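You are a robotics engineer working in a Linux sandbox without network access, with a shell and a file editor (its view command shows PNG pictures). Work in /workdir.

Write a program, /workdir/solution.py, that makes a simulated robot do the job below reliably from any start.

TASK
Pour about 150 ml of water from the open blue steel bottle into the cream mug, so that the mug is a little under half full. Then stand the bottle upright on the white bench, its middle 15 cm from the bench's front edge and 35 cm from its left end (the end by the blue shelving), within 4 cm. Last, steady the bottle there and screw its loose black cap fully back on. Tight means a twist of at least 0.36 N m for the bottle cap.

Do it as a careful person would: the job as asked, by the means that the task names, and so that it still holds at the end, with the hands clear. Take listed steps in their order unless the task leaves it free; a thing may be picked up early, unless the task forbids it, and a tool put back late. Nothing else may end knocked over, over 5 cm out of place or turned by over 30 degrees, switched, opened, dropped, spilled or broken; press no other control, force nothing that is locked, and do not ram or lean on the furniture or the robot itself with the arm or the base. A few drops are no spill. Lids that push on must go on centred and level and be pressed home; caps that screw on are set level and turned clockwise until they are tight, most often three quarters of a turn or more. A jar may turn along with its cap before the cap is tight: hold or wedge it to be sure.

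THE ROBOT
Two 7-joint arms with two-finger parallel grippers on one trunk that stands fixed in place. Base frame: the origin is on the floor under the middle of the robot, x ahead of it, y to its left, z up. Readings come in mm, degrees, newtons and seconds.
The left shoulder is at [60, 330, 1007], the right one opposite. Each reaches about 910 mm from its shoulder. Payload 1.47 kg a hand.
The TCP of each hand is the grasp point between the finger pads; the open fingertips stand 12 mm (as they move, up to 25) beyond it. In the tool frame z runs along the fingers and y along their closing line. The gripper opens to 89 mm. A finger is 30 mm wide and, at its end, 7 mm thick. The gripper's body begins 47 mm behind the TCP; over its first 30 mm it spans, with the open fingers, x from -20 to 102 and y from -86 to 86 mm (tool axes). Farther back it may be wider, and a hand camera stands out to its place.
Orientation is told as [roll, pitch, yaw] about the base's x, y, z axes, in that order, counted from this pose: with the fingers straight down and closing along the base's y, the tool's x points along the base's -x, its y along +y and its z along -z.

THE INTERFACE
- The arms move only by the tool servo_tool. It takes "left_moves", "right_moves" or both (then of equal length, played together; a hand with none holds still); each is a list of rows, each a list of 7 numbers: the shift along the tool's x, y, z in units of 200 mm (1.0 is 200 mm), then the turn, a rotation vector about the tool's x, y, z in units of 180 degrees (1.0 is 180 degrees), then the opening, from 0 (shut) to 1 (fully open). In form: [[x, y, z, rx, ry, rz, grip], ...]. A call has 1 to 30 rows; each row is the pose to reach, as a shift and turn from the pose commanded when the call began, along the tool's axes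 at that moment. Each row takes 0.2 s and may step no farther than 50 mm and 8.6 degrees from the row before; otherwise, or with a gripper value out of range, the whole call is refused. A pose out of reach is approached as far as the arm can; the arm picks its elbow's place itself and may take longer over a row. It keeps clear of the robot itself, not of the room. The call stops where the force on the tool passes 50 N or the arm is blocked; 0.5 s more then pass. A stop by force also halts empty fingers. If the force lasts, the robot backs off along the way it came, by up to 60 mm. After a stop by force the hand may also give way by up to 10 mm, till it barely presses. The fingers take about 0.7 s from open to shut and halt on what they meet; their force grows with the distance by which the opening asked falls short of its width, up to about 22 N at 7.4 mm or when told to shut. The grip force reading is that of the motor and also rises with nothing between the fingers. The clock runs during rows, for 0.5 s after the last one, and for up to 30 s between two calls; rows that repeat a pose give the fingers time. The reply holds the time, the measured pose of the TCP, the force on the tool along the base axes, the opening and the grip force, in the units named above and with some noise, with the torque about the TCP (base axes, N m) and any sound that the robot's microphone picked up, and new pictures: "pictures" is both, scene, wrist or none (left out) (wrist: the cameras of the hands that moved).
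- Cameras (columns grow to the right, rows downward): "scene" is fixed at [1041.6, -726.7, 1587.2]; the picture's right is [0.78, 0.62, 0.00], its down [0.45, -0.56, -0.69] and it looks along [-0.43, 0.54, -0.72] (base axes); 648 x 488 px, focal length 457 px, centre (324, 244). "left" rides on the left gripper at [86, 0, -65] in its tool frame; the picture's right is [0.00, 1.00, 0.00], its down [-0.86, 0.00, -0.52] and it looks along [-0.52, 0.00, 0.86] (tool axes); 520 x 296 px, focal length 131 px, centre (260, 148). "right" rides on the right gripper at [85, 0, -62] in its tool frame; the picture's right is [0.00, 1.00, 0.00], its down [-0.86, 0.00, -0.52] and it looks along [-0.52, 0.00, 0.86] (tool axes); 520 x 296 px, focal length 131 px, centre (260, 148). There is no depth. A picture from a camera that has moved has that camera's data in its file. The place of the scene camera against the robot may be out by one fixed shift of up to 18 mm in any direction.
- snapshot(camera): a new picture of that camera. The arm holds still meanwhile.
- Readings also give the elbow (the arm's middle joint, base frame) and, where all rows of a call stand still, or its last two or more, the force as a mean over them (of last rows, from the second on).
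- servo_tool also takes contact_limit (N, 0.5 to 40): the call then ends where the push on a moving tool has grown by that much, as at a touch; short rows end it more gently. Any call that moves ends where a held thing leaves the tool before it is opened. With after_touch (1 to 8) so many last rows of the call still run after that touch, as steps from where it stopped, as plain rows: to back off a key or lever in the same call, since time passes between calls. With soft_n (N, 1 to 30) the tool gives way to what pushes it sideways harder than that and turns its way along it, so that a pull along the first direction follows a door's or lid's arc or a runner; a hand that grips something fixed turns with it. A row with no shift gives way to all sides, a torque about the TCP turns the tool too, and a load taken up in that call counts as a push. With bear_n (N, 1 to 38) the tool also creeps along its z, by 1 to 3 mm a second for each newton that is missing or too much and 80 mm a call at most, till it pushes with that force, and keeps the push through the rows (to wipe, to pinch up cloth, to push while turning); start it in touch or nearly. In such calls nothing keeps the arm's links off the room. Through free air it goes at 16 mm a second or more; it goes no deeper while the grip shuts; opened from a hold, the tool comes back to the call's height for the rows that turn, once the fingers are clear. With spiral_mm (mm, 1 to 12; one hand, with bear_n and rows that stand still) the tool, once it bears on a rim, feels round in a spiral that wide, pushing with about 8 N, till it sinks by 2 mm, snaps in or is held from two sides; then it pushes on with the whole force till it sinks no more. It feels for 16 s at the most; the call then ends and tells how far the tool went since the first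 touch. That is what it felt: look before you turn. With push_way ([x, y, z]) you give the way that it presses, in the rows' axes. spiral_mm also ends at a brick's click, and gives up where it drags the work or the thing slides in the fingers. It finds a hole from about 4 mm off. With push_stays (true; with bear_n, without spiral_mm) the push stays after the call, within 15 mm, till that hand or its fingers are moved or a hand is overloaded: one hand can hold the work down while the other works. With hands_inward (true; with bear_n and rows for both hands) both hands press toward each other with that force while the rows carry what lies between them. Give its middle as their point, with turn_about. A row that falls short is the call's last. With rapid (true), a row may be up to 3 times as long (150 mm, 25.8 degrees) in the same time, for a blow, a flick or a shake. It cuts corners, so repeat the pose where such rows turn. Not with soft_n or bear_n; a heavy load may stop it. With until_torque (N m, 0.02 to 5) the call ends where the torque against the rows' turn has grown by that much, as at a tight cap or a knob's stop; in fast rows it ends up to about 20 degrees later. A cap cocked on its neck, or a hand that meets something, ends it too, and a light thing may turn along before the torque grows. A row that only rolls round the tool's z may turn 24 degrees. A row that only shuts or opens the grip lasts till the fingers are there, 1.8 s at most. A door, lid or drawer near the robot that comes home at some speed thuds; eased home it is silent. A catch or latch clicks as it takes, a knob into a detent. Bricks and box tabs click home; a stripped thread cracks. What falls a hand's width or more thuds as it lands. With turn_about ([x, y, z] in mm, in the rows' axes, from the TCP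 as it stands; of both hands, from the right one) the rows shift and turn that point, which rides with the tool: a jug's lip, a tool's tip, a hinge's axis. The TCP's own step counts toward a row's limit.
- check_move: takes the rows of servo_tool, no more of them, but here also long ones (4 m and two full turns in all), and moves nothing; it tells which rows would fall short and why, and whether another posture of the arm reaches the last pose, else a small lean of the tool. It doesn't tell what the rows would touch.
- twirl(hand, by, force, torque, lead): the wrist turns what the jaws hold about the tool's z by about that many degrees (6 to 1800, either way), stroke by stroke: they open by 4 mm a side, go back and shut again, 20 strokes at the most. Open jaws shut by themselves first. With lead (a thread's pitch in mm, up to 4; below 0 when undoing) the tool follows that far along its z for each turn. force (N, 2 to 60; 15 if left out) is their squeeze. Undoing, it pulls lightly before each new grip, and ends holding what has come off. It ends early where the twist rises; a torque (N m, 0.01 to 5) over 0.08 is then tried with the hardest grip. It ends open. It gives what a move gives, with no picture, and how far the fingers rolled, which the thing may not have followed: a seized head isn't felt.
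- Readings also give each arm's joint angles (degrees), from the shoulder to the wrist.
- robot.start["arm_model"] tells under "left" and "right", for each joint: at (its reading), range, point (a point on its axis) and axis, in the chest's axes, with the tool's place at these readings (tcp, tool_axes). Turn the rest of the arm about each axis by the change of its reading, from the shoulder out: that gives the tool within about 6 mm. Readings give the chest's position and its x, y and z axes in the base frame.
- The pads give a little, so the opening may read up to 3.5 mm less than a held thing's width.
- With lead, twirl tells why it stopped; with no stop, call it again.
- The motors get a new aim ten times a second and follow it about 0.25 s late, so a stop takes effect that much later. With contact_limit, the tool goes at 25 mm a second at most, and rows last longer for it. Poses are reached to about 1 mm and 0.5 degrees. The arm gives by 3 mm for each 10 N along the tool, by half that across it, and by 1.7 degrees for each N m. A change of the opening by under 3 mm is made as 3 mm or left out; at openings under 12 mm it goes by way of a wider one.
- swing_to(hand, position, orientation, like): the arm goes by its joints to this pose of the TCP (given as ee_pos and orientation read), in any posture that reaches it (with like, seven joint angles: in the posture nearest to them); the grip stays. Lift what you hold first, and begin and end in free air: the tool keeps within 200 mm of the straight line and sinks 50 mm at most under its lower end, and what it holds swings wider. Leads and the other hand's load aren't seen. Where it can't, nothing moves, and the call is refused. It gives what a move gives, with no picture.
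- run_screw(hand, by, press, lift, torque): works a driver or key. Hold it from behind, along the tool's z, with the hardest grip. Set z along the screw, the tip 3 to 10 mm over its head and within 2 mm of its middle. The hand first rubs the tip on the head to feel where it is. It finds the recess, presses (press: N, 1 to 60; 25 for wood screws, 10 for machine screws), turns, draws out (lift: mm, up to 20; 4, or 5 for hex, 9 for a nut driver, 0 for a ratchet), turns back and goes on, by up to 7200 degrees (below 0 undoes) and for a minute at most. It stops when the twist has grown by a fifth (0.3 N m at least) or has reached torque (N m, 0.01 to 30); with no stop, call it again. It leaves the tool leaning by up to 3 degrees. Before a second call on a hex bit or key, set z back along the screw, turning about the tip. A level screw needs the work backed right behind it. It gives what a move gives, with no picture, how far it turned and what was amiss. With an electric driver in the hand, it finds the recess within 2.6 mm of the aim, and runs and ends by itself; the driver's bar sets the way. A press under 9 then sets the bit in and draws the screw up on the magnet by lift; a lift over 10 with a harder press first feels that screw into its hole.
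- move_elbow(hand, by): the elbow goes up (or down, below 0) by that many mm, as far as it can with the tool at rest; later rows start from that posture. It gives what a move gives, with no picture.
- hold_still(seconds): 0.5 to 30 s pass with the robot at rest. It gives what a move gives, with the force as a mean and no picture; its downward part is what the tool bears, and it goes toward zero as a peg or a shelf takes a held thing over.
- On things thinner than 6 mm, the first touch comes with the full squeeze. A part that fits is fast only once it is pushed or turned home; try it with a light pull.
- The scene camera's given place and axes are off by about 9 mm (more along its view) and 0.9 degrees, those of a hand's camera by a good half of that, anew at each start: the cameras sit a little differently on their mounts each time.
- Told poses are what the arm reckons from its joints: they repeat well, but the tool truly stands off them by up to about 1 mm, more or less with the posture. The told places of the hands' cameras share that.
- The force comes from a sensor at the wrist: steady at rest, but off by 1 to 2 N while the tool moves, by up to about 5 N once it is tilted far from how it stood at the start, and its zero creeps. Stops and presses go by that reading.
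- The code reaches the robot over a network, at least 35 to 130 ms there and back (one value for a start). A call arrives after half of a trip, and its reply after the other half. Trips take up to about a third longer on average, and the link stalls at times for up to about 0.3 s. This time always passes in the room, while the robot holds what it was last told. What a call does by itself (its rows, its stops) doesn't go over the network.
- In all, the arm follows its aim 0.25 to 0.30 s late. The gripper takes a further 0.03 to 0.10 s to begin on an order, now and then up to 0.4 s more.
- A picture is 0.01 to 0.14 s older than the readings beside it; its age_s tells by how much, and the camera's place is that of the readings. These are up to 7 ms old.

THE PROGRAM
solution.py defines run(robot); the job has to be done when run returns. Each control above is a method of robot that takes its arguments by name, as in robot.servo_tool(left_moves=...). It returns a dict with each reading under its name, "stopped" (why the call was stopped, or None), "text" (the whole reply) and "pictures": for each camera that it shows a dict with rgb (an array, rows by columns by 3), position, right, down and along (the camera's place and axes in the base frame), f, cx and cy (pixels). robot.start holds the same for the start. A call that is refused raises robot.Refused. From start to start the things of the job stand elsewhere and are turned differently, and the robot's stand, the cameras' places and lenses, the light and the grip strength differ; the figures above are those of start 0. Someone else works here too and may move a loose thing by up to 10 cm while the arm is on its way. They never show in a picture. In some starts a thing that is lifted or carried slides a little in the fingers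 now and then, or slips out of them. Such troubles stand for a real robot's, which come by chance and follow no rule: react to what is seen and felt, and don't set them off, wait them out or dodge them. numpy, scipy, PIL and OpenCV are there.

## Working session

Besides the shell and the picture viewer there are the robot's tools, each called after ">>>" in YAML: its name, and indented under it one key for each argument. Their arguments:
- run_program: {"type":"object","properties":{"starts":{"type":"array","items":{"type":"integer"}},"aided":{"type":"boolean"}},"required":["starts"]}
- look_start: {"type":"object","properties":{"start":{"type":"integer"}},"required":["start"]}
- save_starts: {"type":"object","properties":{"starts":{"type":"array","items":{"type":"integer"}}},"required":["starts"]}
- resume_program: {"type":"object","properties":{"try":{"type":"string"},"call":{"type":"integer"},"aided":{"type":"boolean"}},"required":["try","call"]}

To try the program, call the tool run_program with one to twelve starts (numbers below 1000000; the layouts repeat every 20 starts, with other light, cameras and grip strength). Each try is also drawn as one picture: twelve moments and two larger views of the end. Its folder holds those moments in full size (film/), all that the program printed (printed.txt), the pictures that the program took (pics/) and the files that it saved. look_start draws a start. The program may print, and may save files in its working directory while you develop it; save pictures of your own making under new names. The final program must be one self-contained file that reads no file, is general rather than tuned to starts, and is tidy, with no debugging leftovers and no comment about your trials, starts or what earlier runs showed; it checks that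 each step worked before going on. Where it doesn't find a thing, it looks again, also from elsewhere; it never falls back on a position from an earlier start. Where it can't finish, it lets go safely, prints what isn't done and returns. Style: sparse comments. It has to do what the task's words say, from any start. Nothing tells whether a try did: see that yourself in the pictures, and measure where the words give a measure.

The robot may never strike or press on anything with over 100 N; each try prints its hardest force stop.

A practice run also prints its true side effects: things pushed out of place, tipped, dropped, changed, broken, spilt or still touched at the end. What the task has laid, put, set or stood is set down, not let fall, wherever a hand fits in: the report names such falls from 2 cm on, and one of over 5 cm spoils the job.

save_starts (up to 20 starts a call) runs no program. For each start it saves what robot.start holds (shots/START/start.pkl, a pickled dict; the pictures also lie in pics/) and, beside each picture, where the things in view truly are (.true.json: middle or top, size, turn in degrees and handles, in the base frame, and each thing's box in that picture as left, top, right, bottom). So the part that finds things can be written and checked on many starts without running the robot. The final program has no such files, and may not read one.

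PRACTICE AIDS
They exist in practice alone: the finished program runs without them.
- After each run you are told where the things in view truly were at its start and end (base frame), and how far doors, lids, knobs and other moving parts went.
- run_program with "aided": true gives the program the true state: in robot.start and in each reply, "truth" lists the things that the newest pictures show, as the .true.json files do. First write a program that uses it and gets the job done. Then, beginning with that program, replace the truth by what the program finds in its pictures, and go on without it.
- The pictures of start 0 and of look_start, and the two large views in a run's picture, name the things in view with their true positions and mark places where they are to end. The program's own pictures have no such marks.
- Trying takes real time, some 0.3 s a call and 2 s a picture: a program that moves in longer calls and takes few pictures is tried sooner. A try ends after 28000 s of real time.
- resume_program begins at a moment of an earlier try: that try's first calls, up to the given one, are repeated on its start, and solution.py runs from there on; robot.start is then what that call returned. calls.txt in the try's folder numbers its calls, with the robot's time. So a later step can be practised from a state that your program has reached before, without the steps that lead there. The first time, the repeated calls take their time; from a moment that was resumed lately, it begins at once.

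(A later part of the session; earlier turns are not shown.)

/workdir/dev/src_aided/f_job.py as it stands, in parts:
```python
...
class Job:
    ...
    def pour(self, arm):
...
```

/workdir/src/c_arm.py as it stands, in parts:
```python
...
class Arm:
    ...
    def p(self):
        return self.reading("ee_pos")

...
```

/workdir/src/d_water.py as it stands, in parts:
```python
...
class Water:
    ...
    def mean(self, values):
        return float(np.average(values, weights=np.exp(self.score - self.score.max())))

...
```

```bash
cd /workdir; ls runs | tail -50 | tr '\n' ' '; for s in 4000 4004 4006; do echo "== $s"; grep -E "gauged|poured|weight" runs/026_start$s/notes.txt; cat runs/026_start$s/pour.txt | awk '{$1="";print}' | tr '\n' ';' ; echo; done
```

```text
021_start1004 021_start1012 021_start1013 021_start1014 021_start1015 021_start1017 021_start1018 021_start1019 021_start1020 021_start1021 021_start1024 022_start3000 022_start3001 022_start3002 022_start3003 022_start3004 022_start3005 022_start3006 022_start3007 022_start3008 022_start3009 022_start3011 022_start3016 023_start3001 023_start3004 023_start3007 023_start3013 023_start3014 023_start3016 024_start3004 025_start3001 025_start3004 025_start3007 025_start3009 025_start3010 025_start3013 025_start3014 025_start3018 026_start4000 026_start4001 026_start4002 026_start4003 026_start4004 026_start4005 026_start4006 026_start4007 026_start4008 026_start4009 026_start4013 026_start4016 == 4000
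weight 4.79 [2.37, 2.36, 2.31] -2.44
   gauged 108.86 [118.07 120.48] 71.57
   gauged 151.4 [151.66 152.06] 79.71
poured 151.66 fill 328.14 rate 0.52 181.8
 move 96.95 0.1 40.1 10; move 98.45 40.1 51.5 4; weigh 99.55 51.5 2.27 0.0; move 100.95 51.5 61.6 4; weigh 102.05 61.5 2.1 0.0; move 103.05 61.5 66.0 2; move 104.15 66.0 71.4 2; weigh 105.25 71.8 1.96 0.0; move 105.95 71.8 70.2 1; weigh 107.05 70.2 2.24 0.0; move 107.85 70.2 71.7 1; weigh 108.95 71.7 2.13 0.0; move 109.75 71.7 70.6 1; weigh 110.75 70.7 2.16 0.0; move 111.55 70.7 74.0 1; weigh 112.65 73.9 2.09 0.0; move 113.45 73.9 77.4 1; weigh 114.55 77.4 2.16 0.02; move 115.45 77.4 81.3 1; weigh 116.55 81.3 2.15 1.69; move 117.35 81.3 84.1 1; weigh 118.35 84.1 2.09 8.78; weigh 119.45 84.1 2.01 16.56; move 120.25 84.1 85.4 1; weigh 121.35 85.3 1.93 27.81; weigh 122.35 85.3 1.82 39.5; move 123.15 85.3 86.6 1; weigh 124.25 86.6 1.58 58.18; weigh 125.35 86.6 1.47 69.47; weigh 126.35 86.6 1.37 80.4; move 127.15 86.6 87.8 1; weigh 128.25 87.8 0.95 103.89; weigh 129.35 87.8 0.87 113.15; weigh 130.45 87.8 0.83 118.96; move 131.95 87.8 70.4 5; move 132.85 70.4 71.4 1; weigh 133.85 71.4 1.11 114.9; move 134.65 71.4 70.9 1; weigh 135.75 70.8 1.15 111.35; move 136.65 70.8 71.5 1; weigh 137.65 71.5 1.05 111.85; move 138.45 71.5 70.8 1; weigh 139.55 70.9 1.28 108.86; move 141.05 70.9 55.9 4; move 142.35 55.9 43.7 3; move 144.25 43.7 60.0 6; weigh 145.35 59.9 1.07 118.18; move 146.75 59.9 69.8 4; weigh 147.85 69.7 1.3 118.01; move 148.55 69.7 66.1 1; move 150.25 66.1 79.3 5; weigh 151.35 79.3 1.28 118.84; move 152.15 79.3 79.0 1; weigh 153.25 79.0 1.08 118.85; move 153.95 79.0 79.5 1; weigh 155.05 79.5 1.08 118.86; move 155.85 79.5 79.0 1; weigh 156.95 79.0 1.21 118.84; move 157.75 79.0 82.5 1; weigh 158.85 82.5 1.03 118.84; move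 159.75 82.5 85.9 1; weigh 160.85 85.9 1.02 119.85; move 161.65 85.9 88.6 1; weigh 162.65 88.6 0.86 129.36; weigh 163.75 88.6 0.8 136.97; weigh 164.85 88.6 0.77 143.35; weigh 165.95 88.6 0.69 148.96; move 167.15 88.6 79.1 3; move 167.95 79.1 79.6 1; weigh 168.95 79.6 0.86 151.76; move 169.75 79.6 78.7 1; weigh 170.85 78.7 0.92 151.61; move 171.65 78.7 79.4 1; weigh 172.65 79.4 1.01 151.44; move 173.45 79.4 78.9 1; weigh 174.55 78.9 0.9 151.4; move 176.35 78.9 56.2 6; move 177.85 56.2 43.9 4; move 181.55 43.9 0.0 11;
== 4004
weight 4.86 [4.69, 4.6, 4.93] -0.12
   gauged 127.44 [121.03 120.39] 71.15
   gauged 150.42 [169.7  168.97] 82.38
poured 168.97 fill 297.93 rate 0.74 209.7
 move 106.55 0.0 39.9 11; move 108.35 39.9 51.1 4; weigh 109.45 51.1 4.46 0.0; move 110.95 51.1 61.1 4; weigh 112.05 61.0 4.29 0.0; move 113.35 61.0 66.0 2; move 114.65 66.0 71.4 2; weigh 115.75 71.4 4.49 0.0; move 116.65 71.4 70.2 1; weigh 117.75 70.2 4.28 0.0; move 118.65 70.2 71.0 1; weigh 119.75 71.0 4.78 0.0; move 120.65 71.0 70.4 1; weigh 121.75 70.5 4.7 0.0; move 122.65 70.5 73.6 1; weigh 123.75 73.5 4.75 0.0; move 124.65 73.5 77.3 1; weigh 125.75 77.2 4.35 0.03; move 126.75 77.2 80.8 1; weigh 127.85 80.8 4.11 3.66; weigh 128.95 80.8 4.09 4.47; move 129.95 80.8 83.6 1; weigh 131.05 83.5 4.23 13.69; weigh 132.15 83.5 4.17 18.84; move 133.25 83.5 84.9 1; weigh 134.35 84.9 4.32 22.89; weigh 135.45 84.9 4.23 32.69; move 136.35 84.9 86.3 1; weigh 137.45 86.3 3.69 57.58; weigh 138.55 86.3 3.55 72.52; weigh 139.65 86.3 3.49 80.78; move 140.55 86.3 87.5 1; weigh 141.65 87.5 3.99 87.97; weigh 142.75 87.5 3.89 96.7; weigh 143.85 87.5 3.85 101.05; weigh 144.95 87.5 3.79 105.5; weigh 146.05 87.5 3.74 109.69; weigh 147.15 87.5 3.71 112.58; weigh 148.25 87.5 3.71 113.97; weigh 149.35 87.5 3.72 115.22; weigh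 150.55 87.5 3.72 116.98; weigh 151.65 87.5 3.68 119.08; weigh 152.75 87.5 3.7 120.74; weigh 153.85 87.5 3.7 122.3; weigh 154.95 87.5 3.69 123.74; move 157.45 87.5 70.1 5; move 158.35 70.1 71.3 1; weigh 159.45 71.3 3.5 119.35; move 160.25 71.3 70.2 1; weigh 161.35 70.2 3.16 128.73; move 162.25 70.2 70.9 1; weigh 163.35 70.9 3.6 122.4; move 164.25 70.9 70.0 1; weigh 165.35 70.0 3.16 127.44; move 166.75 70.0 56.3 4; move 168.45 56.3 44.2 4; move 170.75 44.2 61.9 7; weigh 171.85 61.9 3.14 121.26; move 173.25 61.9 72.5 4; weigh 174.45 72.5 3.29 121.28; move 175.65 72.5 66.2 2; move 177.75 66.2 82.3 6; weigh 178.85 82.3 3.16 121.17; move 179.65 82.3 81.4 1; weigh 180.85 81.4 3.36 121.16; move 181.65 81.4 82.3 1; weigh 182.75 82.3 3.38 121.15; move 183.85 82.3 81.6 1; weigh 185.05 81.6 3.19 121.16; move 186.05 81.6 84.8 1; weigh 187.15 84.7 3.21 121.16; move 188.15 84.7 88.4 1; weigh 189.25 88.3 3.54 124.91; weigh 190.35 88.3 3.47 128.0; move 191.25 88.3 89.9 1; weigh 192.35 89.9 2.89 139.42; weigh 193.45 89.9 2.82 146.39; move 194.75 89.9 81.3 3; move 195.65 81.3 82.1 1; weigh 196.75 82.1 2.74 150.45; move 197.55 82.1 81.4 1; weigh 198.75 81.5 3.13 150.4; move 199.55 81.5 82.4 1; weigh 200.65 82.4 2.62 150.45; move 201.55 82.4 81.5 1; weigh 202.65 81.5 3.07 150.42; move 204.75 81.5 56.3 7; move 206.45 56.3 43.9 4; move 209.45 43.9 0.3 11;
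== 4006
weight 4.88 [4.89, 5.0, 5.04] 0.1
   gauged 127.99 [135.89 134.44] 71.06
   gauged 148.49 [136.76 136.1 ] 80.27
   gauged 148.69 [153.44 155.91] 83.06
poured 153.44 fill 306.42 rate 0.74 219.2
 move 99.75 0.0 39.9 11; move 101.25 39.9 50.8 4; weigh 102.35 50.9 5.02 0.0; move 103.75 50.9 61.3 4; weigh 104.75 61.3 5.06 0.0; move 105.75 61.3 65.8 2; move 106.85 65.8 71.3 2; weigh 107.85 71.3 5.04 0.0; move 108.65 71.3 70.3 1; weigh 109.75 70.3 4.97 0.0; move 110.45 70.3 70.9 1; weigh 111.55 70.9 4.87 0.0; move 112.35 70.9 70.0 1; weigh 113.45 70.0 5.2 0.0; move 114.15 70.0 73.5 1; weigh 115.25 73.4 5.02 0.0; move 116.05 73.4 77.0 1; weigh 117.05 76.9 5.04 0.01; move 117.85 76.9 80.7 1; weigh 118.85 80.6 4.96 1.49; move 119.65 80.6 83.5 1; weigh 120.75 83.5 4.81 11.99; weigh 121.75 83.5 4.78 12.83; move 122.55 83.5 85.0 1; weigh 123.55 85.0 4.8 21.41; weigh 124.65 85.0 4.69 33.79; move 125.45 85.0 86.1 1; weigh 126.45 86.4 4.61 45.04; weigh 127.55 86.4 4.48 58.4; weigh 128.55 86.4 4.41 67.25; move 129.35 86.4 87.1 1; weigh 130.35 87.4 4.29 79.0; weigh 131.45 87.4 4.22 86.56; move 132.25 87.4 88.6 1; weigh 133.25 88.6 3.85 106.13; weigh 134.35 88.6 3.75 116.16; weigh 135.35 88.6 3.7 122.63; move 136.95 88.6 70.2 5; move 137.75 70.2 70.8 1; weigh 138.75 70.9 3.64 132.9; move 139.55 70.9 70.1 1; weigh 140.55 70.1 3.85 128.45; move 141.35 70.1 70.9 1; weigh 142.45 70.9 3.75 128.61; move 143.15 70.9 70.0 1; weigh 144.25 70.1 3.79 127.99; move 145.75 70.1 56.0 4; move 147.25 56.0 44.1 4; move 149.15 44.1 60.1 6; weigh 150.15 60.1 3.74 134.47; move 151.55 60.1 70.5 4; weigh 152.55 70.5 3.73 134.48; move 153.55 70.5 65.8 2; move 155.25 65.8 80.3 5; weigh 156.35 80.3 3.84 135.17; move 157.05 80.3 79.5 1; weigh 158.15 79.5 3.7 135.18; move 158.95 79.5 80.3 1; weigh 159.95 80.3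 3.78 135.17; move 160.75 80.3 79.0 1; weigh 161.75 79.0 3.69 135.18; move 162.55 79.0 82.6 1; weigh 163.65 82.5 3.8 135.18; move 164.45 82.5 86.2 1; weigh 165.45 86.1 3.71 135.54; move 166.25 86.1 87.9 1; weigh 167.25 87.8 3.82 139.55; weigh 168.35 87.8 3.8 142.81; weigh 169.35 87.8 3.85 144.73; weigh 170.45 87.8 3.84 146.28; weigh 171.45 87.8 3.84 147.26; weigh 172.55 87.8 3.85 148.08; move 173.75 87.8 79.3 3; move 174.45 79.3 80.1 1; weigh 175.55 80.1 3.81 148.61; move 176.35 80.1 79.4 1; weigh 177.35 79.4 3.82 148.42; move 178.15 79.4 80.3 1; weigh 179.15 80.2 3.72 148.45; move 179.95 80.2 79.4 1; weigh 181.05 79.4 3.71 148.49; move 182.75 79.4 56.0 6; move 184.25 56.0 44.1 4; move 186.55 44.1 62.9 7; weigh 187.55 62.9 3.77 136.76; move 188.95 62.9 72.9 4; weigh 189.95 72.9 3.67 136.77; move 190.95 72.9 66.3 2; move 192.85 66.3 83.1 6; weigh 193.95 83.1 3.82 136.43; move 194.75 83.1 81.7 1; weigh 195.75 81.8 3.84 136.43; move 196.55 81.8 83.1 1; weigh 197.65 83.1 3.68 136.43; move 198.45 83.1 82.2 1; weigh 199.45 82.1 3.71 136.43; move 200.25 82.1 85.6 1; weigh 201.25 85.6 3.92 136.44; move 202.05 85.6 89.1 1; weigh 203.05 89.1 3.75 141.93; weigh 204.15 89.1 3.69 146.71; move 205.05 89.1 81.9 2; move 205.85 81.9 83.0 1; weigh 206.95 83.1 3.66 148.69; move 207.65 83.1 81.9 1; weigh 208.75 81.9 3.65 148.69; move 209.55 81.9 83.3 1; weigh 210.55 83.3 3.49 148.69; move 211.35 83.3 82.0 1; weigh 212.35 82.0 3.63 148.69; move 214.35 82.0 56.0 7; move 215.85 56.0 44.2 4; move 218.95 44.2 0.2 12;
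```

```bash
cd /workdir; cat dev/m2.py; grep -n "def water_in_mug" -A48 src/e_see.py; grep -n "class Hold" -A50 src/b_plan.py
```

```text
from see import *
def level(d,show=None):
    r=Run(d); e=r.L[-1]
    if e['tag']!='peek': return None
    h=list(e['pictures'])[0]; r.cams[h].mount=e['mounts'][h]
    v=View(e['pictures'][h],r.cams[h],r.balls(e),r.tool(e,h)).uncovered()
    foot=e['places']['mug']; raw=v.raw.astype(np.float32); L=np.log(raw+5); rg=L[...,0]-L[...,1]+0.5*(L[...,0]-L[...,2]); lum=L.mean(2)
    ang=np.arange(0,360,4.); H=heading(ang)
    def circ(c,r,z,layer,sign,span,mask=None):
        rr=np.arange(-span,span+.01,.25); P=c+z*UP+(r+rr)[None,:,None]*H[:,None]; px,dep=v.project(P); s=v.sample(layer,px)
        dr=(sign*(s[:,4:]-s[:,:-4])).clip(0); k=dr.argmax(1); w=dr**3*(np.abs(np.arange(dr.shape[1])-k[:,None])<6)
        o=(w@rr[2:-2])/(w.sum(1)+1e-12); ok=v.shows(px,dep).all(1)&(True if mask is None else mask)
        A=np.c_[H[:,:2],np.ones(len(H))]
        x=least_squares(lambda x:(A@x-o)[ok],np.zeros(3),loss='cauchy',f_scale=.3).x
        return x,np.median(np.abs(A@x-o)[ok])
    c=foot.copy()
    for _ in range(3): x,m=circ(c,35.3,95,lum,1,2.5); c[:2]+=x[:2]
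    rin=35.3+x[2]
    away=H@unit(at_height(c-v.eye,0))>-0.3
    zs=np.arange(0,95,.25); px,dep=v.project(c+zs[None,:,None]*UP+RIN*H[away][:,None]); ok=v.shows(px,dep)
    s=np.where(ok,v.sample(rg,px),np.nan); dz=np.nanmedian(s[:,12:]-s[:,:-12],0); z=zs[6:-6]; dz=np.nan_to_num(dz)*(z>20)*(z<80)
    w=dz.clip(0)**3*(np.abs(z-z[dz.argmax()])<5); zw=w@z/w.sum()
    s=np.where(ok,v.sample(lum,px),np.nan); dz=np.nan_to_num(np.nanmedian(np.abs(s[:,12:]-s[:,:-12]),0))
    if show is not None:
        px,dep=v.project(c+np.arange(100,-10,-.25)[:,None,None]*UP+RIN*heading(np.arange(0,360,.5))[None]); show.append(v.sample(raw[...,0],px)[...,None]*0+np.stack([v.sample(np.ascontiguousarray(raw[...,i]),px) for i in range(3)],2))
        for zz in (0,10,20,30,40,50,60,95): show[-1][int((100-zz)*4),::8]=(255,0,0)
    return zw,rin,m
RIN=36.0
if __name__=='__main__':
    ims=[]
    for d in runs(sys.argv[1]):
        o=level(d,ims); t=[l for l in open(d+'/notes.txt') if l.startswith('poured')]
        print(d.split('/')[-1],o and np.round(o,2),[l.split()[1:6:2] for l in t])
    sheet([i.astype(np.uint8) for i in ims[:4]],2)
411:def water_in_mug(view, foot):
412-    """The volume under the line where the mug's far wall turns from cream to grey, or None if no line shows."""
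413-    z = np.arange(5.0, MUG_H + 15, 0.25)
414-    wall = foot + MUG_INNER_R * heading(bearing(foot - view.eye) + np.linspace(-35, 35, 29)) + z[:, None, None] * UP
415-    pixels, depth = view.project(wall)
416-    shown = minimum_filter1d(view.shows(pixels, depth), 25, axis=0)
417-
418-    def step(layer, low, high):
419-        rise = gaussian_filter1d(view.sample(layer, pixels), 5, axis=0, order=1) * shown
420-        rise[(z < low) | (z > high)] = 0
421-        return z[rise.argmax(axis=0)], rise.max(axis=0)
422-
423-    (line, line_rise), (rim, rim_rise) = step(view.warm, 14, MUG_H - 12), step(view.light, MUG_H - 8, MUG_H + 8)
424-    eye = view.eye[2] - BENCH_Z
425-    levels = (eye - (eye - line) * (eye - MUG_H) / (eye - rim))[np.minimum(line_rise, rim_rise) > 0.003]
426-    note("   water", len(levels), np.percentile(levels, (0, 25, 50, 75, 100)) if len(levels) else None, np.median(line_rise) * 100, np.median(rim_rise) * 100)
427-    if len(levels) < 6 or np.ptp(np.percentile(levels, (25, 75))) > 2:
428-        return None
429-    return (np.median(levels) - MUG_FLOOR) * np.pi * MUG_INNER_R ** 2 / 1000
430-
431-
432-class Sight:
433-    """Where the bench is and where the things stand on it, kept up from the cameras."""
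434-
435-    def __init__(self, link, arms):
436-        self.link, self.arms = link, dict(zip(HANDS, arms))
437-        self.cameras = {"left": Camera(0.84), "right": Camera(0.84), "scene": Camera(1.0)}
438-        self.bench, self.places = None, {}
439-
440-    def look(self, camera):
441-        picture = self.link.call("snapshot", camera=camera)["pictures"][camera]
442-        balls, arm = np.vstack([arm.balls() for arm in self.arms.values()]), self.arms.get(camera)
443-        return View(picture, self.cameras[camera], balls, arm and (arm.p, arm.R))
444-
445-    def find(self, name, views, near=None):
446-        for other, place in self.places.items():
447-            if other != name:
448-                views = [view.behind(SHAPES[other].balls(place)) for view in views]
449-        fit = find_thing(SHAPES[name], views, self.bench, near)
450-        note("   find", name, len(views), fit.foot, round(100 * fit.score), round(100 * fit.support), round(100 * fit.seen), fit.found)
451-        return fit
452-
453-    def take_in(self, views, names):
454-        """Find the bench and the things afresh; returns the names of what is missing."""
455-        for hand in HANDS:
456-            camera = self.cameras[hand]
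457-            own = [view for view in views if view.camera is camera]
458-            if not camera.calibrated and len(own) > 2:
459-                camera.calibrate(own)
109:class Hold:
110-    """How the bottle sits in a hand that grips it from the side, camera up: its foot in the tool frame."""
111-    FRAME = np.column_stack([-UP, Y, X])
112-
113-    def __init__(self, foot):
114-        self.foot = np.array(foot, float)
115-        body = [(0, 0, z, r) for z, r in ((40, 38), (70, 38), (100, 38), (140, 38), (170, 30), (200, 23))]
116-        body = np.vstack([np.c_[ring(BOTTLE_R - 8, 8, 10), np.full(10, 9.0)], body])
117-        self.balls = np.vstack([hand_balls(2 * BOTTLE_R), carried(body, self.foot, self.FRAME)])
118-
119-    def upright(self, place, yaw):
120-        """The tool's pose that has the bottle upright with its foot at place."""
121-        R = tool_axes(yaw + 180.0, 180.0)
122-        return place - apply(R, self.foot), R
123-
124-    def pouring(self, side):
125-        """Tilts and tool poses of a roll about the fingers' axis, for yaw 0 and a mug at the origin.
126-
127-        The lip comes to just short of the mug's middle, as low as hand and bottle allow.
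128-        """
129-        rolls = np.arange(0.0, 125.0)
130-        R = self.upright(np.zeros(3), 0.0)[1] @ turn(UP, side * rolls)
131-        axis = R[..., 0]
132-        tilts = np.degrees(np.arccos(np.clip(axis[:, 2], -1, 1)))
133-        toward = unit(at_height(np.vstack([axis[1:2], axis[1:]]), 0))
134-        downhill = toward * axis[:, 2:] - UP * np.sin(np.radians(tilts))[:, None]
135-        lip = R @ self.foot + BOTTLE_H * axis + LIP_R * downhill
136-        p = -np.interp(tilts, (0, 50), (120, 12))[:, None] * toward - lip + (MUG_H + 25) * UP
137-        balls = carried(self.balls, p, R)
138-        rise = (CARRY_LOW + balls[..., 3] - balls[..., 2]).max(axis=1).clip(0)
139-        for _, radius, height in posts_of("mug", None):
140-            beside = np.maximum(np.hypot(balls[..., 0], balls[..., 1]) - radius, 0)
141-            reach = (balls[..., 3] + 15) ** 2 - beside ** 2
142-            need = np.where(reach > 0, height + np.sqrt(reach.clip(0)) - balls[..., 2], 0)
143-            rise = np.maximum(rise, need.max(axis=1))
144-        z = (p[:, 2] + rise - 2.0 * np.abs(rolls[:, None] - rolls)).max(axis=1)
145-        return tilts, at_height(p, z), R
146-
```

```bash
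cd /workdir; cat > dev/wfit.py <<'EOF'
import numpy as np, glob, re, math, sys
from scipy.optimize import least_squares
def load(d):
    ev=[]
    for l in open(d+'/pour.txt'):
        w=l.split()
        if w[1]=='move': ev.append(('m',*map(float,w[2:6])))
        else: ev.append(('w',*map(float,w[2:6])))
    g=[]; wt=None
    for l in open(d+'/notes.txt'):
        if 'gauged' in l:
            s=[float(x) for x in re.search(r'\[(.*)\]',l).group(1).split()]; g.append(np.nanmean(s))
        if l.startswith('weight') and wt is None: wt=float(l.split()[1])
    return ev,g,wt
def table(r,z0,z1,lip,zb=4,H=213):
    tilts=np.arange(60,100.1,1.0); heads=np.arange(-10,30.1,1.0)
    z=np.arange(zb+.5,H,1.0); rad=np.interp(z,(z0,z1),(r,lip))
    T=[]
    for t in tilts:
        s,c=math.sin(math.radians(t)),math.cos(math.radians(t))
        x=np.clip((heads[:,None]-lip*s+(H-z)*c)/s/rad,-1,1)
        T.append(np.sum(rad**2*(np.pi/2+np.arcsin(x)+x*np.sqrt(1-x*x)),-1)/1000)
    return tilts,heads,np.array(T)
def timeline(ev,dt=0.1):
    T=[ev[0][1]-3]; A=[0]
    for e in ev:
        if e[0]=='m': T+= [e[1]-0.2*e[4],e[1]]; A+=[e[2],e[3]]
        else: T.append(e[1]); A.append(e[2])
    T=np.maximum.accumulate(T)
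    t=np.arange(T[0],T[-1],dt); return t,np.interp(t,T,A)
class D: pass
def prep(ds):
    out=[]
    for d in ds:
        try: ev,g,wt=load(d)
        except Exception as e: continue
        if not g: continue
        o=D(); o.d=d; o.ev=ev; o.g=g; o.wt=wt; o.t,o.a=timeline(ev)
        o.gt=[e[1] for e in ev if e[0]=='m' and 42<e[3]<46 and e[2]>50]
        if len(o.gt)!=len(g): print('skip',d); continue
        o.pairs=[(a[1],b[1],a[3]-b[3]) for a,b in zip(ev,ev[1:]) if a[0]==b[0]=='w']
        out.append(o)
    return out
def simulate(R,fills,offs,tab,k,p,h0,lag=0.0,dt=0.1):
    tilts,heads,T=tab; n=max(len(o.t) for o in R)
    A=np.array([np.r_[o.a,np.zeros(n-len(o.a))] for o in R])+offs[:,None]
    lev=fills.copy(); L=np.zeros((len(R),n)); idx=np.arange(len(R))
    for i in range(n):
        a=A[:,i]
        if a.max()>70:
            a=a.clip(60,99.99); j=(a-60).astype(int); f=(a-60-j)[:,None]; V=T[j]*(1-f)+T[j+1]*f
            m=(V<lev[:,None]).sum(1).clip(1,len(heads)-1); h=heads[m-1]+(lev-V[idx,m-1])/(V[idx,m]-V[idx,m-1]+1e-9)
            lev=lev-k*(h-h0).clip(0,40)**p*dt
        L[:,i]=lev
    return [lambda t,o=o,l=l:np.interp(np.asarray(t)-lag,o.t,l[:len(o.t)]) for o,l in zip(R,L)]
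def resid(R,f,fills):
    rg,rp=[],[]
    for o,lv,fl in zip(R,f,fills):
        rg.append(fl-lv(np.array(o.gt))-np.array(o.g))
        P=np.array(o.pairs); rp.append(lv(P[:,0])-lv(P[:,1])-P[:,2]/0.00981)
    return rg,rp
if __name__=='__main__':
    R=prep(sorted(glob.glob('runs/02[2-9]_start*')+glob.glob('runs/03*_start*')))
    print(len(R))
    tab=table(34,150,188,18.5)
    def fun(x,full=False):
        fills=x[4:]; f=simulate(R,fills,np.zeros(len(R)),tab,math.exp(x[0]),x[1],x[2],x[3]); rg,rp=resid(R,f,fills)
        if full: return rg,rp
        return np.r_[np.concatenate(rg)/2,np.concatenate(rp)/2.5]
    x0=np.r_[math.log(.6),1.5,0,0,np.full(len(R),310.)]
    s=least_squares(fun,x0,loss='soft_l1',diff_step=None,x_scale=np.r_[.1,.1,.3,.2,np.full(len(R),5.)],max_nfev=25)
    print(math.exp(s.x[0]),s.x[1:4],s.cost)
    rg,rp=fun(s.x,True)
    for o,a,b,fl in zip(R,rg,rp,s.x[4:]): print(o.d[-14:],o.wt,round(fl),np.round(o.g),np.round(a,1),round(b.mean(),1),round(b.std(),1))
EOF
ls runs/025_start3001 runs/022_start3001; grep -c gauged runs/02[2-6]*/notes.txt | grep -v ':0' | wc -l; time OMP_NUM_THREADS=1 python3 dev/wfit.py
```

```text
runs/022_start3001:
calls.txt
film
film.png
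log.pkl
notes.txt
pics
pour.txt
printed.txt
solution.py
trace.txt

runs/025_start3001:
calls.txt
film
film.png
log.pkl
notes.txt
pics
printed.txt
solution.py
trace.txt
12
12
5.377602302944369 [ 0.67510696 10.65394596  0.02576598] 43.866284811238025
/026_start4000 4.79 409 [119. 152.] [ 2.6 -2.3] -0.2 2.4
/026_start4001 4.65 407 [108. 162.] [ 2.5 -2.6] 0.5 2.5
/026_start4002 4.68 414 [120. 146.] [ 0.1 -0. ] -0.5 1.5
/026_start4003 4.92 409 [113. 163.] [-0.1 -0.2] 0.1 1.7
/026_start4004 4.86 407 [121. 169.] [ 2.4 -2. ] -0.3 1.9
/026_start4005 4.73 406 [128. 140. 145.] [-0.1  0.5 -0.6] 0.2 2.7
/026_start4006 4.88 405 [135. 136. 155.] [ 1.3  0.1 -1.7] 0.4 1.9
/026_start4007 4.96 409 [138. 153.] [ 0.4 -0.9] 0.3 1.8
/026_start4008 4.89 400 [133. 134. 151.] [-0.4  2.9 -1.9] 0.2 1.6
/026_start4009 4.87 410 [139. 143.] [-1.6  1.4] 0.1 1.9
/026_start4013 4.84 407 [131. 140. 146.] [ 2.4 -1.8 -0.1] -1.3 2.2
/026_start4016 4.85 412 [126. 150.] [-1.   0.8] 0.0 1.6
real	0m11.017s
user	0m10.851s
sys	0m0.070s
```

```bash
cd /workdir; cat > dev/wfit2.py <<'EOF'
from wfit import *
import pickle,os
R=prep(sorted(glob.glob('/workdir/runs/026_start*')+glob.glob('/workdir/runs/02[7-9]_start*')+glob.glob('/workdir/runs/03*_start*')))
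def fit(names,x0,fixed,scale,fill0=310.):
    def fun(x,full=False):
        P=dict(fixed); P.update(zip(names,x)); fills=x[len(names):]
        tab=table(P['r'],P['z0'],P['z1'],P['lip'])
        f=simulate(R,fills,np.full(len(R),P['off']),tab,math.exp(P['lk']),P['p'],P['h0'],P['lag']); rg,rp=resid(R,f,fills)
        if full: return rg,rp
        return np.r_[np.concatenate(rg)/1.5,np.concatenate(rp)/2.0]
    s=least_squares(fun,np.r_[x0,np.full(len(R),fill0)],loss='soft_l1',x_scale=np.r_[scale,np.full(len(R),5.)],diff_step=1e-3,max_nfev=30)
    rg,rp=fun(s.x,True); g=np.concatenate(rg); p=np.concatenate(rp)
    print(dict(zip(names,s.x.round(2))),'cost',round(s.cost,1),'g',g.std().round(2),np.abs(g).max().round(1),'p',p.mean().round(2),p.std().round(2),'fills',s.x[len(names):].round())
F=dict(r=34,z0=150,z1=188,lip=18.5,off=0,lk=math.log(.6),p=1.5,h0=0,lag=0)
fit(['lk'],[-.4],F,[.1])
fit(['lk','lag'],[-.4,.1],F,[.1,.1])
fit(['lk','h0'],[-.4,1],F,[.1,.3])
fit(['lk','p'],[-.4,1.4],F,[.1,.1])
fit(['lk','off'],[-.4,.5],F,[.1,.3])
fit(['lk','r'],[-.4,35],F,[.1,.3])
fit(['lk','lip'],[-.4,17],F,[.1,.3])
fit(['lk','r','p'],[-.4,35,1.4],F,[.1,.3,.1])
fit(['lk','off','p'],[-.4,.5,1.4],F,[.1,.3,.1])
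EOF
cd dev; time OMP_NUM_THREADS=1 python3 wfit2.py
```

```text
{'lk': np.float64(0.41)} cost 84.5 g 3.09 9.5 p -0.32 2.17 fills [293. 289. 297. 289. 290. 289. 288. 291. 284. 293. 289. 295.]
{'lk': np.float64(0.46), 'lag': np.float64(0.28)} cost 81.0 g 2.99 8.0 p 0.08 2.12 fills [291. 286. 296. 288. 289. 288. 287. 291. 283. 291. 288. 294.]
{'lk': np.float64(0.62), 'h0': np.float64(9.8)} cost 75.3 g 2.2 6.3 p -0.38 2.14 fills [409. 405. 413. 407. 405. 405. 403. 407. 400. 408. 405. 411.]
{'lk': np.float64(1.61), 'p': np.float64(0.63)} cost 74.0 g 2.26 5.1 p -0.0 2.12 fills [282. 279. 287. 282. 280. 278. 278. 282. 274. 284. 280. 285.]
{'lk': np.float64(0.54), 'off': np.float64(-3.6)} cost 76.3 g 2.29 6.7 p -0.37 2.15 fills [379. 375. 384. 377. 375. 375. 374. 378. 370. 378. 375. 381.]
{'lk': np.float64(0.68), 'r': np.float64(38.95)} cost 66.7 g 1.56 4.2 p -0.28 2.1 fills [361. 356. 366. 358. 354. 357. 354. 359. 350. 359. 356. 363.]
{'lk': np.float64(0.49), 'lip': np.float64(10.66)} cost 78.3 g 2.44 7.2 p -0.37 2.16 fills [373. 369. 378. 370. 369. 369. 368. 372. 364. 372. 369. 375.]
{'lk': np.float64(1.62), 'r': np.float64(38.05), 'p': np.float64(0.76)} cost 60.2 g 1.35 3.3 p -0.0 2.01 fills [337. 335. 343. 337. 334. 334. 332. 337. 328. 338. 335. 340.]
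{'lk': np.float64(1.64), 'off': np.float64(-3.9), 'p': np.float64(0.67)} cost 65.2 g 1.64 3.0 p -0.03 2.08 fills [376. 374. 381. 376. 374. 373. 372. 376. 367. 377. 374. 379.]
real	1m37.172s
user	1m35.867s
sys	0m0.034s
```

```bash
cd /workdir/dev; cat > wfit3.py <<'EOF'
exec(open('wfit2.py').read().split("fit(['lk'],")[0])
F.update(r=38.0,p=1.0)
fit(['lk'],[1.3],F,[.1],340)
fit(['lk','lag'],[1.3,.1],F,[.1,.1],340)
F.update(p=0.8)
fit(['lk','lag'],[1.5,.1],F,[.1,.1],340)
F.update(r=36,z0=170,z1=195,p=.8)
fit(['lk','lag'],[1.5,.1],F,[.1,.1],320)
F.update(r=37,z0=160,z1=190,p=1)
fit(['lk','lag'],[1.5,.1],F,[.1,.1],320)
EOF
time OMP_NUM_THREADS=1 python3 wfit3.py; grep -n '"bottle"' ../src/e_see.py | head; grep -n "SHAPES" -A12 ../src/e_see.py | sed -n 1,30p
```

```text
{'lk': np.float64(1.37)} cost 62.1 g 1.49 3.7 p -0.14 2.02 fills [339. 336. 344. 338. 335. 335. 334. 338. 330. 339. 336. 342.]
{'lk': np.float64(1.38), 'lag': np.float64(0.12)} cost 61.5 g 1.49 3.7 p 0.04 2.01 fills [339. 336. 344. 338. 335. 335. 333. 338. 329. 339. 336. 342.]
{'lk': np.float64(1.58), 'lag': np.float64(0.04)} cost 60.2 g 1.37 3.3 p 0.03 2.01 fills [337. 334. 342. 337. 334. 333. 332. 337. 328. 338. 334. 340.]
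{'lk': np.float64(1.58), 'lag': np.float64(0.08)} cost 62.7 g 1.67 3.2 p 0.03 2.0 fills [321. 318. 326. 321. 319. 318. 316. 321. 312. 322. 319. 324.]
{'lk': np.float64(1.38), 'lag': np.float64(0.14)} cost 62.4 g 1.64 3.6 p 0.04 2.0 fills [331. 328. 336. 330. 327. 327. 325. 330. 322. 331. 328. 333.]
104:            "bottle": np.maximum(ramp(warm, -0.12, -0.3), ramp(light, -2.2, -2.6) * ramp(warm, 0.0, -0.15)),
107:        self.contrast = {"bench": light, "cap": -light, "finger": -light, "bottle": -0.6 * red - warm, "mug": 3 * warm}
112:        mixes = {"bench": (1, 1, 1), "bottle": (-1, 0, 0.3), "mug": (0.5, 0.5, -1)}
304:    Shape("bottle", ((0, 36.5), (155, 37.5), (190.5, 19.6), (BOTTLE_H, 19.6)), 0.27, 0.45),
378:    fit = fit_thing(SHAPES["bottle"], [view], p - height * frame[:, 2], frame, (3, 0.7, 2, 0.7, 1.5), (4, 3, 2, 1.5), height)
404:    fit = fit_thing(SHAPES["bottle"], [view], foot, np.eye(3), (5, 5, 0.3, 0.4, 0.4), (6, 4, 3, 2, 1.5), 92)
303:SHAPES = {shape.name: shape for shape in (
304-    Shape("bottle", ((0, 36.5), (155, 37.5), (190.5, 19.6), (BOTTLE_H, 19.6)), 0.27, 0.45),
305-    Shape("mug", ((0, MUG_R), (MUG_H, MUG_R)), 0.3, 0.1),
306-    Shape("cap", ((0, 22.2), (CAP_H, 22.2)), 0.42, 0.75))}
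307-
308-
309-def find_bench(views):
310-    """The bench's front left corner and heading, from where its white top ends."""
311-    cell, cells = 10.0, 300
312-    plane = at_height(np.insert((np.mgrid[:cells, :cells].T - cells / 2) * cell, 2, 0, axis=2), BENCH_Z)
313-    total, weight = np.zeros((2, cells, cells), np.float32)
314-    for view in views:
315-        pixels, depth = view.project(plane)
--
378:    fit = fit_thing(SHAPES["bottle"], [view], p - height * frame[:, 2], frame, (3, 0.7, 2, 0.7, 1.5), (4, 3, 2, 1.5), height)
379-    grip = (fit.foot + height * fit.frame[:, 2] - p) @ R
380-    fit.found = scores.max() > 0.15 and fit.support > 0.3
381-    fit.score, fit.grip_foot, fit.lean = scores.max(), grip * (1, 0, 1) - height * X, np.hypot(*fit.x[3:])
382-    return fit
383-
384-
385-def held_cap(view, foot, doubt):
386-    """The cap's lower middle in the tool frame, near where it was thought to be."""
387-    p, R = view.tool
388:    fit = fit_thing(SHAPES["cap"], [view], p + R @ foot, R @ np.diag([1, -1, -1]), (*doubt, 0.3, 1), (6, 3, 2))
389-    note("   held cap", (fit.foot - p) @ R, round(100 * fit.support))
390-    return (fit.foot - p) @ R if fit.support > 0.5 else foot
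391-
392-
393-def upside_down(view, foot):
real	0m22.443s
user	0m22.345s
sys	0m0.052s
```

```bash
cd /workdir; for d in runs/019_start* runs/021_start* runs/022_start* runs/014_start* runs/012_start*; do [ -f $d/notes.txt ] && echo -n "$(basename $d) $(grep -m1 '^weight' $d/notes.txt | cut -d' ' -f2) | "; done; echo; python3 - <<'EOF'
import glob,numpy as np
# jump statistics between moves at rest tilts
J=[]
for d in glob.glob('/workdir/runs/026_start*'):
    ev=[l.split() for l in open(d+'/pour.txt')]
    w=[(float(e[3]),float(e[4])) for e in ev if e[1]=='weigh']
    j=[b[1]-a[1] for a,b in zip(w,w[1:]) if 0.3<abs(a[0]-b[0])<1.8 and a[0]<83]
    print(d[-4:],np.round(np.std(j)/2**.5,2),end='; ')
EOF
```

```text
019_start1001 4.83 | 019_start1002 4.98 | 019_start1003 4.85 | 019_start1004  | 019_start1005 4.79 | 019_start1006 4.77 | 019_start1007 4.99 | 019_start1008 4.93 | 019_start1009 4.85 | 019_start1010 4.88 | 019_start1011 4.76 | 019_start1016 4.83 | 021_start1001 4.95 | 021_start1004 4.83 | 021_start1012 4.74 | 021_start1013 4.81 | 021_start1014 4.9 | 021_start1015 4.81 | 021_start1017 4.89 | 021_start1018 4.94 | 021_start1019 4.78 | 021_start1020 4.92 | 021_start1021 4.86 | 021_start1024 4.79 | 022_start3000 4.78 | 022_start3001 4.84 | 022_start3002 4.78 | 022_start3003 2.45 | 022_start3004 4.77 | 022_start3005 4.86 | 022_start3006 2.16 | 022_start3007 2.54 | 022_start3008 4.9 | 022_start3009 4.94 | 022_start3011 4.86 | 022_start3016 4.82 | 014_start112 482.0 | 014_start14 494.0 | 014_start15 477.0 | 014_start16 480.0 | 014_start17 489.0 | 014_start18 497.0 | 014_start19 471.0 | 014_start23 474.0 | 014_start230 488.0 | 014_start45 482.0 | 014_start67 495.0 | 
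4007 0.08; 4001 0.16; 4013 0.1; 4004 0.25; 4003 0.1; 4016 0.07; 4009 0.11; 4008 0.08; 4005 0.07; 4006 0.1; 4002 0.23; 4000 0.09; 
```

```bash
cd /workdir; for s in 3003 3006 3007; do grep -E "FAULT|^weight|SETBACK|^poured" runs/022_start$s/notes.txt; cat runs/022_start$s/printed.txt | tail -3; echo; done; cat runs/026_start4000/printed.txt
```

```text
FAULT mug blind
weight 2.45 [5.57, 5.76, -1.52] 0.82
SETBACK the bottle slid in the fingers 92.6
weight 2.54 [-0.79, 5.89, 5.84] 1.1
SETBACK the bottle slid in the fingers 189.5
weight 4.78 [5.98, 5.92, 6.13] 1.23
FAULT shifts mug [ 647.02 -164.75  760.  ] [ 554.7  -181.06  760.  ]
poured 0.0 fill 324.16 rate 0.47 297.2
SETBACK the mug has moved 297.2
poured 142.8 fill 317.03 rate 0.5 359.8
Setback: the bottle slid in the fingers.
Setback: the mug has moved.
Done: about 143 ml poured.

FAULT bottle late
weight 2.16 [-0.01, 7.99, 7.98] 3.16
SETBACK the bottle slid in the fingers 90.3
weight 4.74 [8.18, 8.15, 8.21] 3.44
poured 150.36 fill 316.32 rate 0.49 260.3
FAULT shifts mug [ 665.86 -217.69  760.  ] [ 583.57 -204.04  760.  ]
SETBACK the mug has moved 284.3
SETBACK the bottle is not in sight 318.9
Setback: the mug has moved.
Setback: the bottle is not in sight.
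Done: about 150 ml poured.

FAULT seat
weight 2.54 [-2.8, 4.14, 4.06] -0.74
SETBACK the bottle slid in the fingers 91.0
weight 4.8 [4.07, 4.28, 3.69] -0.78
poured 144.32 fill 328.83 rate 0.62 258.8
SETBACK the cap does not go onto the neck 419.6
SETBACK the left arm fell short 423.6
SETBACK the left arm fell short 425.8
SETBACK the left arm was stopped: stopped in row 9 (left hand): the held thing left the tool; the commanded pose is now the measured one 530.5
SETBACK neither arm has a safe way 596.2
SETBACK neither arm has a safe way 639.7
SETBACK neither arm has a safe way 684.2
SETBACK neither arm has a safe way 728.2
Setback: neither arm has a safe way.
Setback: neither arm has a safe way.
Not done: screwing the cap on.

Done: about 152 ml poured.
```

```bash
cd /workdir; grep -n "def take_bottle" -A28 runs/022_start3003/solution.py; grep -n "" runs/022_start3003/trace.txt | awk -F'[ ]' '{print}' | sed -n 45,75p | cut -c1-260
```

```text
1347:    def take_bottle(self):
1348-        self.empty_hands()
1349-        if apart(self.places.get("cap", np.zeros(3)), self.spot) < 60:
1350-            self.put_cap_down(self.take_cap(to_screw=False))
1351-        place = self.free_place("bottle", self.spot)
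1352-
1353-        def plan_of(ways):
1354-            routes = ways.to_bottle(POUR_HOLD)
1355-            return ways.to_stand(routes if self.filled else ways.to_mug(routes, POUR_HOLD), POUR_HOLD, place).choice()
1356-
1357-        arm, plan = self.choose_arm(plan_of)
1358-        note("take", arm.hand, plan.cost, plan["grasp"], plan["posture"])
1359-        tare = self.grip_bottle(arm, plan, POUR_HOLD)
1360-        arm.holds, self.hold = "bottle", POUR_HOLD
1361-        del self.places["bottle"]
1362-        loads = []
1363-        for step in (12, 8, 8):
1364-            arm.move(arm.p + step * UP, mm=10)
1365-            loads.append(arm.weigh())
1366-        self.weight = np.mean(loads) - tare
1367-        note("weight", self.weight, loads, tare)
1368-        self.check_hold(arm)
1369-        if np.ptp(loads) > 0.8 or self.weight < 0.7 * Water.EMPTY_N:
1370-            raise Setback("the bottle slid in the fingers")
1371-        return arm
1372-
1373-    def check_hold(self, arm):
1374-        """See how the bottle sits in the fingers; returns the view past it."""
1375-        view = self.sight.look(arm.hand)
45:servo_tool {'contact_limit': 6} 66.7 ('l', [559.6, -21.4, 1028.7], [-0.2, -0.1, -0.5], 88.7) ('r', [360.1, -450.3, 1177.3], [0.0, -0.2, 0.1], 88.7)  
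46:snapshot {'camera': 'left'} None ('l', None, None, None) ('r', None, None, None)  
47:servo_tool {'contact_limit': 6} 70.6 ('l', [559.8, -20.8, 952.7], [-0.4, -0.2, -0.8], 88.7) ('r', [360.1, -450.3, 1177.3], [-0.1, 0.2, 0.1], 88.7)  
48:snapshot {'camera': 'left'} None ('l', None, None, None) ('r', None, None, None)  
49:servo_tool {'contact_limit': 6} 74.5 ('l', [560.1, -22.1, 877.8], [-0.2, 0.0, -0.8], 88.7) ('r', [360.1, -450.3, 1177.3], [0.0, -0.1, 0.1], 88.7)  
50:hold_still {'seconds': 0.5} 75.5 ('l', [560.2, -21.9, 878.1], [-0.2, -0.2, -0.7], 88.7) ('r', [360.1, -450.3, 1177.4], [0.0, -0.3, 0.2], 88.7)  
51:snapshot {'camera': 'left'} None ('l', None, None, None) ('r', None, None, None)  
52:servo_tool {'contact_limit': 6} 77.5 ('l', [591.4, -20.5, 877.6], [-0.4, 0.0, -0.8], 88.7) ('r', [360.1, -450.3, 1177.3], [-0.1, -0.1, 0.3], 88.7)  
53:hold_still {'seconds': 0.5} 78.6 ('l', [591.0, -20.7, 877.8], [-0.5, 0.0, -0.8], 88.7) ('r', [360.1, -450.3, 1177.3], [0.0, -0.2, 0.2], 88.7)  
54:snapshot {'camera': 'left'} None ('l', None, None, None) ('r', None, None, None)  
55:servo_tool {'contact_limit': 6} 80.4 ('l', [618.0, -22.3, 877.6], [-0.5, 0.0, -0.8], 88.7) ('r', [360.1, -450.3, 1177.4], [-0.3, -0.1, -0.1], 88.7)  
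56:hold_still {'seconds': 0.5} 81.5 ('l', [617.6, -22.5, 877.8], [-0.5, -0.1, -0.8], 88.7) ('r', [360.1, -450.3, 1177.3], [-0.2, 0.2, 0.2], 88.7)  
57:snapshot {'camera': 'left'} None ('l', None, None, None) ('r', None, None, None)  
58:servo_tool {'contact_limit': 6} 83.4 ('l', [644.4, -22.7, 877.6], [-0.4, -0.1, -0.9], 88.7) ('r', [360.1, -450.3, 1177.3], [0.0, -0.4, -0.1], 88.7)  
59:hold_still {'seconds': 0.5} 84.4 ('l', [644.2, -23.1, 877.9], [-0.5, 0.0, -0.8], 88.7) ('r', [360.1, -450.3, 1177.3], [0.0, -0.1, 0.1], 88.7)  
60:servo_tool {} 86.2 ('l', [644.1, -23.2, 877.8], [-0.3, 0.2, -0.8], 75.2) ('r', [360.1, -450.3, 1177.3], [-0.1, -0.1, -0.1], 88.7)  
61:servo_tool {} 87.3 ('l', [644.6, -22.7, 889.8], [-0.5, 0.1, -5.6], 75.2) ('r', [360.2, -450.3, 1177.3], [0.1, 0.1, 0.2], 88.7)  
62:hold_still {'seconds': 0.5} 88.4 ('l', [644.5, -22.9, 889.6], [-0.4, 0.0, -5.6], 75.2) ('r', [360.2, -450.3, 1177.3], [0.0, -0.2, 0.0], 88.7)  
63:servo_tool {} 89.4 ('l', [644.6, -22.7, 898.0], [-0.4, 0.0, -5.7], 75.2) ('r', [360.2, -450.3, 1177.3], [0.1, 0.1, 0.1], 88.7)  
64:hold_still {'seconds': 0.5} 90.4 ('l', [644.6, -22.9, 897.7], [-0.5, 0.1, -5.8], 75.2) ('r', [360.2, -450.3, 1177.3], [0.1, -0.1, -0.2], 88.7)  
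65:servo_tool {} 91.5 ('l', [645.3, -23.2, 909.8], [-0.4, -0.2, -1.0], 76.3) ('r', [360.1, -450.3, 1177.4], [0.0, 0.0, 0.1], 88.7)  
66:hold_still {'seconds': 0.5} 92.6 ('l', [644.9, -23.1, 908.7], [-0.8, 1.0, 1.9], 75.2) ('r', [360.0, -450.3, 1177.4], [-0.2, 0.0, 0.1], 88.7)  
67:snapshot {'camera': 'left'} None ('l', None, None, None) ('r', None, None, None)  
68:servo_tool {'contact_limit': 3} 93.9 ('l', [644.8, -23.0, 908.7], [0.3, -0.2, -2.4], 75.2) ('r', [360.2, -450.3, 1177.3], [0.0, 0.0, 0.1], 88.7) stopped in row 3 (left hand): the force on the tool changed by as much as was asked; the commanded pose now lies
69:servo_tool {} 95.0 ('l', [644.8, -23.0, 908.7], [-0.3, -0.2, -0.9], 88.7) ('r', [360.1, -450.3, 1177.3], [0.0, 0.0, 0.3], 88.7)  
70:servo_tool {} 97.2 ('l', [559.9, -21.2, 909.4], [-0.1, -0.2, -0.6], 88.7) ('r', [360.2, -450.4, 1177.3], [0.1, 0.0, 0.0], 88.7)  
71:snapshot {'camera': 'left'} None ('l', None, None, None) ('r', None, None, None)  
72:servo_tool {} 99.7 ('l', [560.6, -21.2, 1099.7], [-0.4, -0.1, -1.0], 88.7) ('r', [360.2, -450.3, 1177.3], [0.0, -0.2, 0.3], 88.7)  
73:snapshot {'camera': 'left'} None ('l', None, None, None) ('r', None, None, None)  
74:swing_to {'hand': 'left'} 101.5 ('l', [585.8, 62.7, 1117.9], [-0.2, -0.2, -0.6], 88.7) ('r', [360.1, -450.3, 1177.4], [0.0, -0.4, 0.0], 88.7)  
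75:swing_to {'hand': 'left'} 103.0 ('l', [580.9, 130.9, 1118.2], [-0.1, -0.1, -0.5], 88.7) ('r', [360.1, -450.3, 1177.4], [-0.1, -0.3, 0.1], 88.7)  
```

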